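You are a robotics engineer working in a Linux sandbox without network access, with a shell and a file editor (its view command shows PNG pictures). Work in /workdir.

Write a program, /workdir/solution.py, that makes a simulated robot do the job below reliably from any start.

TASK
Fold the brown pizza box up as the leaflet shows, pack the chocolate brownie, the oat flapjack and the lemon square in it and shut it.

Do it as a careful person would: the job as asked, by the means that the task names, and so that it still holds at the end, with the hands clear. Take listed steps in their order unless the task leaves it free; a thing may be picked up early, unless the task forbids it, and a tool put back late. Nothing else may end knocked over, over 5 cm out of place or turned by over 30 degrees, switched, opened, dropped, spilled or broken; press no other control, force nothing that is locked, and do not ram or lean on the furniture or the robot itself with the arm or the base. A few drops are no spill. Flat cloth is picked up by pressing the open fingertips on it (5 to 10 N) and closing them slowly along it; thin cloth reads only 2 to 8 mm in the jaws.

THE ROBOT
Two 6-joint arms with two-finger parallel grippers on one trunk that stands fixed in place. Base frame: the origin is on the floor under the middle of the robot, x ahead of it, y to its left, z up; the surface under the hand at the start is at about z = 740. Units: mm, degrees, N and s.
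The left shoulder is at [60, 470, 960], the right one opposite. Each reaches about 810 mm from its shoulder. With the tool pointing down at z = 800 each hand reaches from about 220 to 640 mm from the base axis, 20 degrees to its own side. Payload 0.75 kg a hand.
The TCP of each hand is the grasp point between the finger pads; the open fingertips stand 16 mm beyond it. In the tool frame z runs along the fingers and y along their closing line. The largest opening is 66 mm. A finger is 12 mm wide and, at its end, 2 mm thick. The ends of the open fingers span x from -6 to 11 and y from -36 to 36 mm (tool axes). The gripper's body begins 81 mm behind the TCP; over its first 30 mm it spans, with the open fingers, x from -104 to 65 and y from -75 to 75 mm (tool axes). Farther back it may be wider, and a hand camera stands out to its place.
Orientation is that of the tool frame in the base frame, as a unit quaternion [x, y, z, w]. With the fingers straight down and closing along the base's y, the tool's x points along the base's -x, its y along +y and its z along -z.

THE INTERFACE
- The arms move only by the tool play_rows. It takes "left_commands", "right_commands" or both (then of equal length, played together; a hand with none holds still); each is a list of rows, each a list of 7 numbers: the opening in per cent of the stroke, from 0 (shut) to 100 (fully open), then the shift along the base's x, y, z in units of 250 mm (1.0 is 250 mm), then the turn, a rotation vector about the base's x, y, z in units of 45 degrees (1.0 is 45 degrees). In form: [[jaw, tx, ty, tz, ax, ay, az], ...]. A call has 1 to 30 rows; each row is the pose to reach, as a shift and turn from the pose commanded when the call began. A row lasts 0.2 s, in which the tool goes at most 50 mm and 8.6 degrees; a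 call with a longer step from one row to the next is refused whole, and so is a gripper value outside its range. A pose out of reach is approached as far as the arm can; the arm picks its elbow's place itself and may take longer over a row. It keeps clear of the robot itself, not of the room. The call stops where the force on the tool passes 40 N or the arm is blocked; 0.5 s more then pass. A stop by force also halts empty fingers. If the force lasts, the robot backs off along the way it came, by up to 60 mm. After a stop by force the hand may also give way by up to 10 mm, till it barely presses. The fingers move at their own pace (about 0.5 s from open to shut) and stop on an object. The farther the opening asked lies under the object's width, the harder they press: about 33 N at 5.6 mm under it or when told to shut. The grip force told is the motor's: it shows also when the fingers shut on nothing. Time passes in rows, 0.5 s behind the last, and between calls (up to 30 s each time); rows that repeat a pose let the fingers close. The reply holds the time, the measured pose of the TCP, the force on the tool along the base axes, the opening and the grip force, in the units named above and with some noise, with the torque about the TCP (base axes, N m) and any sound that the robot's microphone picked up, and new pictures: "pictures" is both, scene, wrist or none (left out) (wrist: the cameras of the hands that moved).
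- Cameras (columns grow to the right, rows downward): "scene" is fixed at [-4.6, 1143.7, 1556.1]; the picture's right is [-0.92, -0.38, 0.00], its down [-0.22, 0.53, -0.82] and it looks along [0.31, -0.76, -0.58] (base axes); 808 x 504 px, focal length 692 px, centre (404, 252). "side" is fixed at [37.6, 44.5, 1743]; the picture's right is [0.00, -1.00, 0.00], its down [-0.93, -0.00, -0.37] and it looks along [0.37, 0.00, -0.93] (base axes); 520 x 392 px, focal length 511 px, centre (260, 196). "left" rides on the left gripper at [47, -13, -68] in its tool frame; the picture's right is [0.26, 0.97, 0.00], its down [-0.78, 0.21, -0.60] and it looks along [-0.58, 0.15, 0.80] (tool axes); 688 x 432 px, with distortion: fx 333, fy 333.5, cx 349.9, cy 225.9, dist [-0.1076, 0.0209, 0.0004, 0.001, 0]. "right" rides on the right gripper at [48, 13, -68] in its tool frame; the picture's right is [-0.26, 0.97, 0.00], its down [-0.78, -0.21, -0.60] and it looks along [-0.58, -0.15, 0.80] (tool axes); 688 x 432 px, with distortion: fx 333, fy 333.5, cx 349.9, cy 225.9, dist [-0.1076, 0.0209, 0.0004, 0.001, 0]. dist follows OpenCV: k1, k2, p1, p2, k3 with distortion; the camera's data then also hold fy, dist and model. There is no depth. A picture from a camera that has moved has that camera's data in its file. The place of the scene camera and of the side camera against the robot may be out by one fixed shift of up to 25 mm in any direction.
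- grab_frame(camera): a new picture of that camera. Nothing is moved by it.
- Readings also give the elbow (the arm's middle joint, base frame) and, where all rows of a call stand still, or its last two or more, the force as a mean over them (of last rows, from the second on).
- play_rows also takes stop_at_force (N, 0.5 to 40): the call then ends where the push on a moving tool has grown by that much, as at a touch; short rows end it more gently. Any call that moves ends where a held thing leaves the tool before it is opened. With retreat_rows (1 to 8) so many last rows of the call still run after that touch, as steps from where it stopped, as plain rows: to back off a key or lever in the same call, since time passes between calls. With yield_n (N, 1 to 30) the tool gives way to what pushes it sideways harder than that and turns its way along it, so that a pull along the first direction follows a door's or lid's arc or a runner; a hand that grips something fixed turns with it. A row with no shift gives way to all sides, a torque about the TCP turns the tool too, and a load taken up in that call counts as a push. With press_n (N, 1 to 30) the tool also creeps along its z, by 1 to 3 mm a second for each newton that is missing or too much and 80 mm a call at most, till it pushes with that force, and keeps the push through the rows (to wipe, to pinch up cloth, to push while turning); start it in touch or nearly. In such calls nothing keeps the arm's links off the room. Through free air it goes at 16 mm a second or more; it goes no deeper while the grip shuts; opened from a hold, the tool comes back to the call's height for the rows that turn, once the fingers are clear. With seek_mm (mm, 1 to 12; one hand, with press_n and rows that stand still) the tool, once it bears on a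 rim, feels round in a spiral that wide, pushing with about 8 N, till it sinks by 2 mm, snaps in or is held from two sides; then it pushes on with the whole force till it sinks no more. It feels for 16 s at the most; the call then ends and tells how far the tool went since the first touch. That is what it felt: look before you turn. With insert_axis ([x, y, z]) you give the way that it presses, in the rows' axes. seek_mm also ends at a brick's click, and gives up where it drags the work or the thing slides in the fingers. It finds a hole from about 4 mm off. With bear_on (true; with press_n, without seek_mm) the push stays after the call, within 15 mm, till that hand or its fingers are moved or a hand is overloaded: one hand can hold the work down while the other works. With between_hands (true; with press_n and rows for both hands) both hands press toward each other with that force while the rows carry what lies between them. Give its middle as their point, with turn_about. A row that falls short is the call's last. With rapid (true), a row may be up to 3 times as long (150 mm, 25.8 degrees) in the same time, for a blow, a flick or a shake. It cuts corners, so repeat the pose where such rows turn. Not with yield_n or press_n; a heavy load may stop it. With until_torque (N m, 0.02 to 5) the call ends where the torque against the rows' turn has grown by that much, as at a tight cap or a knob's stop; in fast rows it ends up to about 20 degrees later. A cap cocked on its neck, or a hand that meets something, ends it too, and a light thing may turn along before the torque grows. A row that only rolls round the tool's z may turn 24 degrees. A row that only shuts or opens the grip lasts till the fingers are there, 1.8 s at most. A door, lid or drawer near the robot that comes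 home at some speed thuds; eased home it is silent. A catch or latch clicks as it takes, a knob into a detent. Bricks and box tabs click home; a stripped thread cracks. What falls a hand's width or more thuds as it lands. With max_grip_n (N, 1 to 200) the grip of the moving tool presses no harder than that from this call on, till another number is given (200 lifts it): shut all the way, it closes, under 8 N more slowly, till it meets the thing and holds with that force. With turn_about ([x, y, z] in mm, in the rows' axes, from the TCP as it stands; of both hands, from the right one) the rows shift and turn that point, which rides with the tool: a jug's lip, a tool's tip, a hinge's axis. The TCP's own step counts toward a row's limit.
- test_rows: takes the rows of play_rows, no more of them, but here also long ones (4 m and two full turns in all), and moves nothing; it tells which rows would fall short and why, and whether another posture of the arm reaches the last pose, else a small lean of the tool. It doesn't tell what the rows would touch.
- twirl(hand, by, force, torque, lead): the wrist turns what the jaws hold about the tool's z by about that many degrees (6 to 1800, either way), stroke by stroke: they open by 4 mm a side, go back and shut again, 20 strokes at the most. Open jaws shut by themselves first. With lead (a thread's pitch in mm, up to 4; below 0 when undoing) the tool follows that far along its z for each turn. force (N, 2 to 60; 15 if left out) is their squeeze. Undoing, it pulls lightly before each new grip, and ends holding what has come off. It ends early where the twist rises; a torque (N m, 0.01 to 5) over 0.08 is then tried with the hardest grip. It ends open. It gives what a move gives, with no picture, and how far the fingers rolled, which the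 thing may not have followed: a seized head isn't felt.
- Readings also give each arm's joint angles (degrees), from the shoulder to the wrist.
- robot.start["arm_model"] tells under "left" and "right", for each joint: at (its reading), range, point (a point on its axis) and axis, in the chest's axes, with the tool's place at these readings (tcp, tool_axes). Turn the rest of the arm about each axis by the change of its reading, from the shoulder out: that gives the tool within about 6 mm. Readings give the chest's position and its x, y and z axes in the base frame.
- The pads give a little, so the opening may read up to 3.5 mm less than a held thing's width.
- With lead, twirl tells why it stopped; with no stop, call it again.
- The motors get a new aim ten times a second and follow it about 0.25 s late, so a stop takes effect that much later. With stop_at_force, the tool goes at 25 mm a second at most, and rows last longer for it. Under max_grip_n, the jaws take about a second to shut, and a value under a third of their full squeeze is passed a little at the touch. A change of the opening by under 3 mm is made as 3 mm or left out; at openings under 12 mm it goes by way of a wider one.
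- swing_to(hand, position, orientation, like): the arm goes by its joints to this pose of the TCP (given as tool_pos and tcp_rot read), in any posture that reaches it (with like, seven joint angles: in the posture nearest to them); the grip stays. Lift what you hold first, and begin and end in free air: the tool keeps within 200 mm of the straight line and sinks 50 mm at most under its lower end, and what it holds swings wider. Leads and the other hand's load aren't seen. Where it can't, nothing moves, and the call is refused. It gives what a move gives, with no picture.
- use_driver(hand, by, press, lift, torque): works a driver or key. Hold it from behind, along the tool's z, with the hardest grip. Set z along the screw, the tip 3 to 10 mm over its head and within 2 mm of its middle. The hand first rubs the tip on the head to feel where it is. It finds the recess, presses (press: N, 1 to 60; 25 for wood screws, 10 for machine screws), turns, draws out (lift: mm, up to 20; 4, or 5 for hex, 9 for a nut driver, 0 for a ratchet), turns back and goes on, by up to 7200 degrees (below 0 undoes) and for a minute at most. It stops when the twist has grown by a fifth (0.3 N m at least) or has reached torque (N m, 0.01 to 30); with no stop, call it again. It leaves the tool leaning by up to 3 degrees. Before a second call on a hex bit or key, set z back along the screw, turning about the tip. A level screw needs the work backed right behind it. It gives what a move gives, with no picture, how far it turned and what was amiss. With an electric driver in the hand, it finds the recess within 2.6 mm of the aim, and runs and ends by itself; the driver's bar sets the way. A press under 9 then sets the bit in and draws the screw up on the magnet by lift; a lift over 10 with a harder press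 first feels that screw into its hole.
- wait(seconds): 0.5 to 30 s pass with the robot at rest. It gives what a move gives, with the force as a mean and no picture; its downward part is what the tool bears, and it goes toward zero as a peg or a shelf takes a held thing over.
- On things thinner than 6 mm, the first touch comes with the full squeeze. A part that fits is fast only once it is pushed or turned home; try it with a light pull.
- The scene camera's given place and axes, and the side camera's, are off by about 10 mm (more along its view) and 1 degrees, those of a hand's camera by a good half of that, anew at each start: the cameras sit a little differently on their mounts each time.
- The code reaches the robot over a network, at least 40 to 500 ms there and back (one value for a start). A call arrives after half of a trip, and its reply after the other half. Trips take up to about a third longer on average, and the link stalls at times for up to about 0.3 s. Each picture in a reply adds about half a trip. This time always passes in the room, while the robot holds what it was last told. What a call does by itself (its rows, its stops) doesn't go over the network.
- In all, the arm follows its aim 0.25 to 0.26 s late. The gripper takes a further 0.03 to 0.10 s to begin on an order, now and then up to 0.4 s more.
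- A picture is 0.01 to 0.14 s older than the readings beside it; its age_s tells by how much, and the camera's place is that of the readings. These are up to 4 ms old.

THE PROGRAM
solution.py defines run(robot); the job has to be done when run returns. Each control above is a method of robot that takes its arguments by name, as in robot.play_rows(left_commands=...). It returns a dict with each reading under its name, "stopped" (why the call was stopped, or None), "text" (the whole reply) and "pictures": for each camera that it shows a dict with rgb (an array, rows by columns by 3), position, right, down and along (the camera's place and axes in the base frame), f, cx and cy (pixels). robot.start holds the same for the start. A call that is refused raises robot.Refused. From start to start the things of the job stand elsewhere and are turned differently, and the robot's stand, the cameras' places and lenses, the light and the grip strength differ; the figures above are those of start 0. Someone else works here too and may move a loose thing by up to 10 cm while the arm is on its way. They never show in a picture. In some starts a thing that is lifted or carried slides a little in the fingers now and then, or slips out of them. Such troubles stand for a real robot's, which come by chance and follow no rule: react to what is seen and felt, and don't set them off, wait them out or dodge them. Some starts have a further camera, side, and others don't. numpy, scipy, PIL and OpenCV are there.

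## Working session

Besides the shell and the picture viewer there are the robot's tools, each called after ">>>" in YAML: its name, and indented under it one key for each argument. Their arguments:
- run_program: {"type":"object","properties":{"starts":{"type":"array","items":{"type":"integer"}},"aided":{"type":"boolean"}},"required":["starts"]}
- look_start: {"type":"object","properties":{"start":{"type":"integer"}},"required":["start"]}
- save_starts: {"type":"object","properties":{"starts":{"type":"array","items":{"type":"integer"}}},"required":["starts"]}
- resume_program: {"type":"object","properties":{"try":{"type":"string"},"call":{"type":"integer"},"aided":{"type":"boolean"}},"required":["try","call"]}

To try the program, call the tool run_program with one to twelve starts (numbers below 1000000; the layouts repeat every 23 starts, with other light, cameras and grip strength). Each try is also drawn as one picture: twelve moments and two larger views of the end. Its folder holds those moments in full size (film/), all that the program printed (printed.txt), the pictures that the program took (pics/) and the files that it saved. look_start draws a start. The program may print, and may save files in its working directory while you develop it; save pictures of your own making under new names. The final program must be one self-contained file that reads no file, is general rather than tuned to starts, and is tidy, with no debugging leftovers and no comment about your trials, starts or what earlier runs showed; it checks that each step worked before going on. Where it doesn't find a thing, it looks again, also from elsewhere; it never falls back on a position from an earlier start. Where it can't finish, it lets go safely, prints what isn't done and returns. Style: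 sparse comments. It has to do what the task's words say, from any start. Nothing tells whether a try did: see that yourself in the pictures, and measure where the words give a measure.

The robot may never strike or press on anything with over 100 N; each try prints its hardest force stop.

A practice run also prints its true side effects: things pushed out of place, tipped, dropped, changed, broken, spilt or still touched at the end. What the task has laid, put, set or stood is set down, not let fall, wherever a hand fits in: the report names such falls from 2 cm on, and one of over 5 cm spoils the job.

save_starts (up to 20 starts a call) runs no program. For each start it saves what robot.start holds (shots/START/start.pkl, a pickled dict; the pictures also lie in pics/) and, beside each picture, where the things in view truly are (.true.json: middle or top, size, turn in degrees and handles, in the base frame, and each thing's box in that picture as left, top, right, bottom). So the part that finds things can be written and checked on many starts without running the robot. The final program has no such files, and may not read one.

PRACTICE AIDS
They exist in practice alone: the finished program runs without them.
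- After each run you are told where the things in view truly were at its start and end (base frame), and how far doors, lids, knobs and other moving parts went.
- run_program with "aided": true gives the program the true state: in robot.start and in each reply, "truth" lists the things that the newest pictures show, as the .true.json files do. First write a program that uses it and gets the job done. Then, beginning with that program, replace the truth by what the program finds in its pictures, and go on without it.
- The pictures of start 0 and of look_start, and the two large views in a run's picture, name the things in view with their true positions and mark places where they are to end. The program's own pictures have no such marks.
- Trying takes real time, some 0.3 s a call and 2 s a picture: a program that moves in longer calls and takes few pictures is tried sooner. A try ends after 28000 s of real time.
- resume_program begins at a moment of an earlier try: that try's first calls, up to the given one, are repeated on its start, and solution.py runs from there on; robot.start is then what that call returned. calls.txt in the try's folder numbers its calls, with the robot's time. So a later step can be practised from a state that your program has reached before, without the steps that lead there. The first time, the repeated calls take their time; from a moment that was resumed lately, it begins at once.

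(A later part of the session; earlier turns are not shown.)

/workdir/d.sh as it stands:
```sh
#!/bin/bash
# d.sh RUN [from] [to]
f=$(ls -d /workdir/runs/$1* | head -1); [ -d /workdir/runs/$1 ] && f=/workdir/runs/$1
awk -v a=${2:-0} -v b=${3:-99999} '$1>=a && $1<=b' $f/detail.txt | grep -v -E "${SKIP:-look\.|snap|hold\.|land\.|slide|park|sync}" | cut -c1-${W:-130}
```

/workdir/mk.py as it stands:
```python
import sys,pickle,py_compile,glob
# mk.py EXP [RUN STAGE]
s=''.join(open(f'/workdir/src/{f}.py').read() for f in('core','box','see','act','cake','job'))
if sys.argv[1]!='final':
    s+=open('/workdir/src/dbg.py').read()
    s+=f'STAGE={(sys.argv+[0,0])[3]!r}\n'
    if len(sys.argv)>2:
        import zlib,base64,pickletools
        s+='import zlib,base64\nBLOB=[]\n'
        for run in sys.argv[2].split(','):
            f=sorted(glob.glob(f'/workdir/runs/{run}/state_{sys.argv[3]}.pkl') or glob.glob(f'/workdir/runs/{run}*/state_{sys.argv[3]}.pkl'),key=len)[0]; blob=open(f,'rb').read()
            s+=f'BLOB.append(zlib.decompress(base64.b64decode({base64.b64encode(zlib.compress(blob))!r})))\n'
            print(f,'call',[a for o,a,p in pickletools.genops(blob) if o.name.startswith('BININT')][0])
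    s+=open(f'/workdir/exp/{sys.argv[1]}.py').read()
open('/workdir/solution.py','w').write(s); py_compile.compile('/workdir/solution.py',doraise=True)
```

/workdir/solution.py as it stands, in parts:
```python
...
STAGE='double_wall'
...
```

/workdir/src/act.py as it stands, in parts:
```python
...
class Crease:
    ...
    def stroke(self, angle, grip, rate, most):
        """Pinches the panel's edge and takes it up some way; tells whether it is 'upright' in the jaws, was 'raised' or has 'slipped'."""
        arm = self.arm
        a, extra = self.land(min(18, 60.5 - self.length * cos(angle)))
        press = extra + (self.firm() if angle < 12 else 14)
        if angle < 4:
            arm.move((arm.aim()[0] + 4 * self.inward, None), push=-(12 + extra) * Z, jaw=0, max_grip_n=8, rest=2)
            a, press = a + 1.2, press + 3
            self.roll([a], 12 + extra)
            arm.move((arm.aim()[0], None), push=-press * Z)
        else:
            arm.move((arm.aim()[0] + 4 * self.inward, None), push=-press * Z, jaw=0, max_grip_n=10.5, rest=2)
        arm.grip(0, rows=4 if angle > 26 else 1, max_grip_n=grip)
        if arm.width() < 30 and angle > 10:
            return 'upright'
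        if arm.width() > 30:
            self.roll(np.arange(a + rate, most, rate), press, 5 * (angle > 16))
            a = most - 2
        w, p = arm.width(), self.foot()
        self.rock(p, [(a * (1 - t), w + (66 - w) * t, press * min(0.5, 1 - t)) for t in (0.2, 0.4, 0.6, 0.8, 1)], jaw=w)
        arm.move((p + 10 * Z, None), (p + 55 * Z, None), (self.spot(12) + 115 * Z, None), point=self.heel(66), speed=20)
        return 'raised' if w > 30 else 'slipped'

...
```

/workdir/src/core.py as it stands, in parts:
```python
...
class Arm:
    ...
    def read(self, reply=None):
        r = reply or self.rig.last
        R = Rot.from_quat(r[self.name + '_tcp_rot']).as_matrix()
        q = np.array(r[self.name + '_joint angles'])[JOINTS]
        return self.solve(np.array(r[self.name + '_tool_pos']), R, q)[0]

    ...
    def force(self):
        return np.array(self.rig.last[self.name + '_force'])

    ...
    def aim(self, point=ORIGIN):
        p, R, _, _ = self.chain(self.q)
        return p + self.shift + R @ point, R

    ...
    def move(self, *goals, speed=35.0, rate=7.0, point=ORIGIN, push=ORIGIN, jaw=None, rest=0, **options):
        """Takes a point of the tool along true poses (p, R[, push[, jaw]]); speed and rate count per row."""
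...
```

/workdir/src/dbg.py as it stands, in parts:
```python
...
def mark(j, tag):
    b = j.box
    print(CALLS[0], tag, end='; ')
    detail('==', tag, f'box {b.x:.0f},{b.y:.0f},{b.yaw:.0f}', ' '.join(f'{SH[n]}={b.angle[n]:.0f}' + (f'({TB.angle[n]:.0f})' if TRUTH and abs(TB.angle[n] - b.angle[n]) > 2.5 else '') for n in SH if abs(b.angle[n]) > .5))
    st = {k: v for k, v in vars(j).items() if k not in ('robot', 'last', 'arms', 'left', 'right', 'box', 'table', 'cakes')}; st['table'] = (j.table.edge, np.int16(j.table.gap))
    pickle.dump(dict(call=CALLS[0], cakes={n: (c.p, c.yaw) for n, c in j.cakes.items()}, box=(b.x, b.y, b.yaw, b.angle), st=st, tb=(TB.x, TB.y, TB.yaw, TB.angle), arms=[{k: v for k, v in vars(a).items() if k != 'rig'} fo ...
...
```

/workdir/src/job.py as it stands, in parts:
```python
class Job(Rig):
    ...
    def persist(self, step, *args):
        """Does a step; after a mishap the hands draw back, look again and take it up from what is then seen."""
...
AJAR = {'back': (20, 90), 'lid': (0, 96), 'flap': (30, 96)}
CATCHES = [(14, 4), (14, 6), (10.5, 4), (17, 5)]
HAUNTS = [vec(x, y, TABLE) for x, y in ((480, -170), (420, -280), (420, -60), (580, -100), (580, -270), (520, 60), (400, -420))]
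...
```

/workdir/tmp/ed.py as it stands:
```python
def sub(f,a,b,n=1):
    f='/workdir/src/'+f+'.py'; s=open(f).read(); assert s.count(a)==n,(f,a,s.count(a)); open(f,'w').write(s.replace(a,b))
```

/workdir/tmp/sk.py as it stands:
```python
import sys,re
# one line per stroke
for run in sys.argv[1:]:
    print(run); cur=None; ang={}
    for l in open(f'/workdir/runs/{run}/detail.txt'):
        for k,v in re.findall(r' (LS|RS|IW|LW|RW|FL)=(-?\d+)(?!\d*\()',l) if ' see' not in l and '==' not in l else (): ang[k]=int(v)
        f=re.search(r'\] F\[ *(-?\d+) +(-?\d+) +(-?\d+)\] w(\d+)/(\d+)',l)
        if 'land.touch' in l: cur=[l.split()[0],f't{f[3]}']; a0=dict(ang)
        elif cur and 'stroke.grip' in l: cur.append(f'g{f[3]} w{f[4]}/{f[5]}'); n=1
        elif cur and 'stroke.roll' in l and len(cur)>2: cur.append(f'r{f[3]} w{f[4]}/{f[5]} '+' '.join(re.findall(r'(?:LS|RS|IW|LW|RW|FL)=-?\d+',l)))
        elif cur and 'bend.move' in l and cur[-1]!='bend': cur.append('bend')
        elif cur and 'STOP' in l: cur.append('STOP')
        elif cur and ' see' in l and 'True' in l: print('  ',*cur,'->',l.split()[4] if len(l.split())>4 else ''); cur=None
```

```bash
cd /workdir; cat > tmp/e1.py <<'EOF'
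exec(open('/workdir/tmp/ed.py').read())
sub('act','''            arm.move((arm.aim()[0], None), push=-press * Z)
        else:''','''            arm.move((arm.aim()[0], None), push=-press * Z)
            if grip > 14:
                more = 0.9 * (grip - 14)
                arm.move((arm.aim()[0], None), push=-(press + np.clip(29 - arm.force()[2], 0, more)) * Z)
                press = min(press + more, 31)
        else:''')
sub('job','CATCHES = [(14, 4), (14, 6), (10.5, 4), (17, 5)]','CATCHES = [(14, 4), (18, 4), (10.5, 4), (22, 4), (14, 6), (25, 5)]')
EOF
python3 tmp/e1.py; cat > exp/g.py <<'EOF'
STEPS='survey sides ears front_wall wall_top double_wall lid_edges back_wall pack shut'.split()
VERBOSE[0]=0
@guard
def run(j):
    for s in STEPS[STEPS.index(STAGE)+1:][:1]: j.persist(getattr(j,s)); mark(j,s)
EOF
python3 mk.py g 102_start27 double_wall
```

```text
/workdir/runs/102_start27/state_double_wall.pkl call 418
```

>>> resume_program:
  try: "102_start27"
  call: 418
  aided: true

```text
start 27: the program ran to its end; ended at 1682 s after 238 calls; force stops 0; side effects: none; picture: runs/104_start27/film.png
truly, at the start (base frame, mm): brown pizza box middle [476.0, 266.0, 741.0], turned 30.0 degrees; chocolate brownie middle [655.0, -205.0, 758.0], turned 79.0 degrees; brown pizza box inside top [475.0, 267.0, 743.0], turned 30.0 degrees; oat flapjack middle [578.0, -182.0, 757.0], turned 69.0 degrees; lemon square middle [502.0, -159.0, 757.0], turned 76.0 degrees; brown pizza box left side middle [381.0, 212.0, 741.0], turned to 0.0 degrees (shut 90.0, open 0.0); brown pizza box left front ear middle [438.0, 112.0, 741.0], turned to -0.0 degrees (shut 90.0, open 0.0); brown pizza box left back ear middle [326.0, 310.0, 741.0], turned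 to 0.0 degrees (shut 90.0, open 0.0); brown pizza box front wall middle [531.0, 167.0, 741.0], turned to -0.0 degrees (shut 90.0, open 0.0); brown pizza box wall top middle [545.0, 143.0, 741.0], turned to -0.0 degrees (shut 90.0, open 0.0); brown pizza box back wall middle [420.0, 364.0, 741.0], turned to -0.0 degrees (shut 90.0, open 0.0); brown pizza box inner wall middle [558.0, 120.0, 741.0], turned to 0.0 degrees (shut 90.0, open 0.0); brown pizza box right side middle [570.0, 319.0, 741.0], turned to -0.0 degrees (shut 90.0, open 0.0); brown pizza box left lid wing middle [279.0, 412.0, 741.0], turned to 0.0 degrees (shut 90.0, open 0.0); brown pizza box right front ear middle [626.0, 219.0, 741.0], turned to -0.0 degrees (shut 90.0, open 0.0); white serving board middle [578.0, -182.0, 744.0], turned 73.0 degrees
truly, at the end (base frame, mm): brown pizza box middle [404.0, 143.0, 742.0], turned 2.0 degrees; chocolate brownie middle [655.0, -205.0, 758.0], turned 79.0 degrees; brown pizza box inside top [404.0, 145.0, 743.0], turned 2.0 degrees; oat flapjack middle [578.0, -182.0, 757.0], turned 69.0 degrees; lemon square middle [502.0, -159.0, 757.0], turned 76.0 degrees; brown pizza box lid flap middle [394.0, 460.0, 757.0], turned to 51.1 degrees (shut 90.0, open 0.0); brown pizza box lid middle [397.0, 364.0, 741.0], turned to 0.0 degrees (shut 90.0, open 0.0); brown pizza box right lid wing middle [474.0, 370.0, 760.0], turned to 97.5 degrees (shut 90.0, open 0.0); brown pizza box left lid wing middle [319.0, 365.0, 760.0], turned to 94.8 degrees (shut 90.0, open 0.0); brown pizza box back wall middle [401.0, 256.0, 742.0], turned to -0.0 degrees (shut 90.0, open 0.0); brown pizza box right back ear middle [459.0, 230.0, 766.0], turned to 89.9 degrees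 (shut 90.0, open 0.0); brown pizza box left back ear middle [344.0, 227.0, 766.0], turned to 90.5 degrees (shut 90.0, open 0.0); brown pizza box right side middle [488.0, 146.0, 766.0], turned to 89.2 degrees (shut 90.0, open 0.0); brown pizza box left side middle [320.0, 140.0, 766.0], turned to 89.5 degrees (shut 90.0, open 0.0); white serving board middle [578.0, -182.0, 744.0], turned 73.0 degrees; brown pizza box wall top middle [407.0, 57.0, 790.0], turned to 90.5 degrees (shut 90.0, open 0.0)
truly, parts that move: brown pizza box left side turns from 90 (shut) to 0 (open) degrees: 0 at the start, 0 to 89.5 on the way, 89.5 at the end; brown pizza box left front ear turns from 90 (shut) to 0 (open) degrees: -0 at the start, -0 to 89.6 on the way, 89.6 at the end; brown pizza box left back ear turns from 90 (shut) to 0 (open) degrees: 0 at the start, 0 to 91 on the way, 90.5 at the end; brown pizza box front wall turns from 90 (shut) to 0 (open) degrees: -0 at the start, -0 to 89.4 on the way, 89.4 at the end; brown pizza box wall top turns from 90 (shut) to 0 (open) degrees: -0 at the start, -0 to 90.5 on the way, 90.5 at the end; brown pizza box back wall turns from 90 (shut) to 0 (open) degrees: -0 at the start, -0.1 to 0.1 on the way, -0 at the end; brown pizza box inner wall turns from 90 (shut) to 0 (open) degrees: 0 at the start, 0 to 88.7 on the way, 88.7 at the end; brown pizza box right side turns from 90 (shut) to 0 (open) degrees: -0 at the start, -0 to 89.2 on the way, 89.2 at the end
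656 lid_edges;
```

```bash
cd /workdir; python3 tmp/sk.py 104_start27 | cut -c1-62 | awk '{printf "%-63s", $0; if(NR%2==0) print ""}' | head -50; grep -E 'STOP|again' runs/104_start27/detail.txt
```

```text
104_start27                                                       432 t20 g19 w54/12 r3 w13/0 LW=0 -> LW=1(0)                 
   455 t19 g26 w55/16 r3 w11/0 LW=0 -> LW=0(0)                    479 t20 g19 w54/9 r7 w24/0 LW=0 -> LW=1(0)                  
   489 t20 g26 w54/19 r25 w37/18 LW=42 -> LW=18(17)               500 t23 g19 w50/16 r15 w32/17 LW=61 -> LW=28(28)            
   508 t24 g22 w42/15 r18 w24/14 LW=79 -> LW=38(38)               516 t23 g11 w17/4 bend -> LW=69(69)                         
   547 t20 g32 w54/13 r4 w0/1 RW=0 -> RW=0(0)                     561 t21 g29 w57/16 r4 w0/0 RW=4 -> RW=5(4)                  
   575 t19 g30 w58/10 r11 w40/5 RW=47 -> RW=25(24)                588 t21 g8 w38/8 r27 w29/16 RW=73 -> RW=36(35)              
   599 t21 g12 w22/4 bend -> RW=62(62)                            622 t22 g26 w55/12 r12 w34/0 FL=18 -> FL=7(15)              
   635 t20 g27 w54/9 r15 w37/3 FL=64 -> FL=30(31)                 647 t23 g25 w32/9 r6 w2/27 FL=103 -> FL=50(51)              
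```

```bash
cd /workdir; SKIP='snap|hold\.|park|sync|gaze|slide\.(move|go)|hover|leave|peek.go' W=150 ./d.sh 102_start33 0 9999 | awk '/== wall_top/{f=1} f{print} /== double_wall/{exit}'; grep -E '^[0-9]+ ==' runs/102_start33/detail.txt | tail -3; grep -E 'WT=|IW=' runs/102_start33/detail.txt | tail -8 | cut -c1-140; ls runs/102_start33 runs/102_start33/film
```

```text
344 == wall_top box 395,229,-1 LS=87 RS=85 FW=41 WT=39(54) IW=22(7) LFE=91 RFE=89 LBE=90 RBE=90
354 see2 True 401,132,10 WT=39(54) IW=22(7)
358 double_wall.roll.go r[   1 -172   93] F[-7 -4  3] w44/0
359 double_wall.roll.move r[   1 -140   41] F[-8 -5  3] w44/0 FW=43
360 double_wall.roll.move r[   1 -110   40] F[-8 -6  6] w44/0 FW=70 WT=72 IW=10
361 double_wall.roll.move r[ -5 -90  50] F[-10  -6   3] w44/0 FW=73 WT=69
362 double_wall.roll.move r[ -5 -82  52] F[-10  -9   3] w44/0 FW=80 WT=62
363 double_wall.roll.move r[ -4 -82  52] F[-10  -8   4] w44/0 FW=81
364 double_wall.roll.move r[ -3 -79  45] F[-11  -9   4] w44/0 FW=84 WT=76 IW=15 RFE=92
365 double_wall.roll.move r[ -3 -80  38] F[-11 -10   7] w41/0 LS=90 RS=90 FW=83 WT=89 IW=23 RFE=90
366 double_wall.roll.move r[ -4 -80  26] F[-9 -9  4] w38/1 FW=88 WT=97 IW=40 LFE=90
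367 double_wall.roll.move r[ -5 -78  21] F[-11 -13   7] w31/2 IW=48
368 double_wall.roll.move r[ -3 -82  19] F[-13 -15  10] w22/6 T 402,127,10 IW=62
369 double_wall.roll.move r[ -3 -82  19] F[ 9 13  1] w20/24 FW=89 WT=92 IW=68
370 double_wall.roll.move r[  0 -80  12] F[-13 -15   8] w24/4
371 double_wall.roll.move r[  0 -82  12] F[3 5 1] w19/21 LS=89 RS=89 WT=80 IW=84
372 double_wall.roll.move r[  0 -85  12] F[-12 -13  28] w13/19 FW=90 WT=70 IW=104
373 double_wall.roll.move r[  1 -80  16] F[-7 -6 -1] w32/1 FW=88 WT=76 IW=78
374 double_wall.roll.move r[  0 -80  81] F[ 0  1 -6] w32/0 RS=85 FW=52 WT=59 IW=54 RFE=88
381 see2 True 403,130,10 FW=51(52) WT=62(59) IW=49(54)
385 double_wall.roll.go r[  -2 -173   93] F[-9 -4  3] w44/0
386 double_wall.roll.move r[  -1 -140   41] F[-9 -5  4] w44/0
387 double_wall.roll.move r[  -1 -108   39] F[-10  -6   5] w44/0
388 double_wall.roll.move r[ -6 -91  48] F[-7 -7  2] w44/0 FW=64 WT=58
389 double_wall.roll.move r[ -5 -82  51] F[-11  -9   3] w44/0 FW=79
390 double_wall.roll.move r[ -4 -81  50] F[-11  -8   2] w44/1 FW=81
391 double_wall.roll.move r[ -2 -83  42] F[-9 -8  3] w44/0 FW=70 RFE=89
392 double_wall.roll.move r[ -1 -83  39] F[-11 -11   7] w41/0 LS=90 RS=90 FW=74 WT=57 IW=65 LFE=91 RFE=90
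393 double_wall.roll.move r[ -1 -81  30] F[-8 -8  4] w39/2 LS=92 RS=91 FW=84 WT=52 IW=86 LFE=89
394 double_wall.roll.move r[ -6 -80  17] F[-11 -12   3] w31/0 FW=87 WT=73 IW=81
395 double_wall.roll.move r[ -5 -82  16] F[-12 -15   8] w19/4 LS=89 RS=89 FW=90 WT=80 IW=86 LFE=91
396 double_wall.roll.move r[ -5 -83  16] F[ 9 13  0] w17/12 WT=75 IW=93
397 double_wall.roll.move r[ -2 -80   9] F[-2 -2  2] w23/1 FW=88 WT=79 IW=84 LFE=90
398 double_wall.roll.move r[ -1 -86   9] F[ 8 13  0] w8/22 T 404,126,10 FW=90 WT=70 IW=110
399 double_wall.roll.move r[ -1 -87   8] F[-3 -1 26] w8/23 WT=77 IW=104
400 double_wall.roll.move r[  2 -83  10] F[ 1  2 -3] w32/0 T 404,127,10 WT=81 IW=98
400 !! ['roll', 'move'] heard: click, click
401 double_wall.roll.move r[  1 -84  74] F[ 1  2 -5] w32/0
408 see2 True 404,130,11 FW=90(90) WT=46(81) IW=13(98)
409 latch.pinch_wall.go l[ -2 -84  90] F[-6 13  1] w34/0
410 latch.pinch_wall.move l[ -1 -86  15] F[ 1 -2  4] w34/0
411 latch.pinch_wall.grip l[ -2 -85  11] F[ 1 -4  5] w8/19 T 403,127,10
412 latch.pinch_wall.move l[ -2 -85  11] F[ 2 -4 23] w8/19 T 404,127,10 WT=82
413 latch.pinch_wall.move l[ -1 -85   3] F[ 3 -4 28] w9/14 WT=83 IW=97
414 latch.pinch_wall.move l[ -1 -85  88] F[ 1 -1 -5] w34/0 T 403,127,10 IW=96
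419 double_wall.latch.wait
425 see2 True 404,130,10 FW=89(89)
425 == double_wall box 404,130,10 LS=89 RS=89 FW=89 WT=90 IW=90 LFE=91 RFE=89 LBE=90 RBE=89
653 == back_wall box 399,112,2 LS=89 RS=90 FW=87 WT=90(93) IW=90(86) BW=42 LID=-1 FL=49 LW=95 RW=95 LFE=91 RFE=89 LBE=89 RBE=94(90)
763 == pack box 372,11,1 LS=89 RS=89 FW=88 WT=90(93) IW=90(86) BW=40 FL=49 LW=95 RW=94 LFE=91 RFE=89 LBE=89 RBE=92
849 == shut box 395,109,-2 LS=89 RS=89 FW=89 WT=90(93) IW=90(86) BW=86 LID=90(94) FL=63(86) LW=96 RW=93 LFE=91 RFE=89 LBE=89 RBE=92(89)
625 back_wall.lift_lid.move l[-79 117 156] F[-6 10  4] w2/14 T 397,106,2 WT=92 IW=88 LID=13 LW=97
645 back_wall.wait WT=93 IW=86 LID=8
653 == back_wall box 399,112,2 LS=89 RS=90 FW=87 WT=90(93) IW=90(86) BW=42 LID=-1 FL=49 LW=95 RW=95 LFE=91 RFE=89 LBE=89 RBE=94(90)
763 == pack box 372,11,1 LS=89 RS=89 FW=88 WT=90(93) IW=90(86) BW=40 FL=49 LW=95 RW=94 LFE=91 RFE=89 LBE=89 RBE=92
805 see2 True 396,112,-2 IW=90(86) BW=46(45) LID=38(38) FL=48(49)
847 see2 False 395,110,-2 IW=90(86) BW=87(88) LID=90(94) FL=36(86)
849 see3 True 395,109,-2 IW=90(86) BW=86(88) LID=90(94) FL=63(86)
849 == shut box 395,109,-2 LS=89 RS=89 FW=89 WT=90(93) IW=90(86) BW=86 LID=90(94) FL=63(86) LW=96 RW=93 LFE=91 RFE=89 LBE=89 RBE=92(89)
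runs/102_start33:
calls.txt
detail.txt
film
film.png
log.pkl
pics
printed.txt
solution.py
state_back_wall.pkl
state_double_wall.pkl
state_ears.pkl
state_front_wall.pkl
state_lid_edges.pkl
state_pack.pkl
state_shut.pkl
state_sides.pkl
state_survey.pkl
state_wall_top.pkl

runs/102_start33/film:
00_0s.png
01_52s.png
02_105s.png
03_169s.png
04_291s.png
05_486s.png
06_774s.png
07_1006s.png
08_1241s.png
09_1452s.png
10_1809s.png
11_2126s.png
```

```bash
cd /workdir; cp -r src src_bak12; python3 mk.py b
```

```text
(no output)
```

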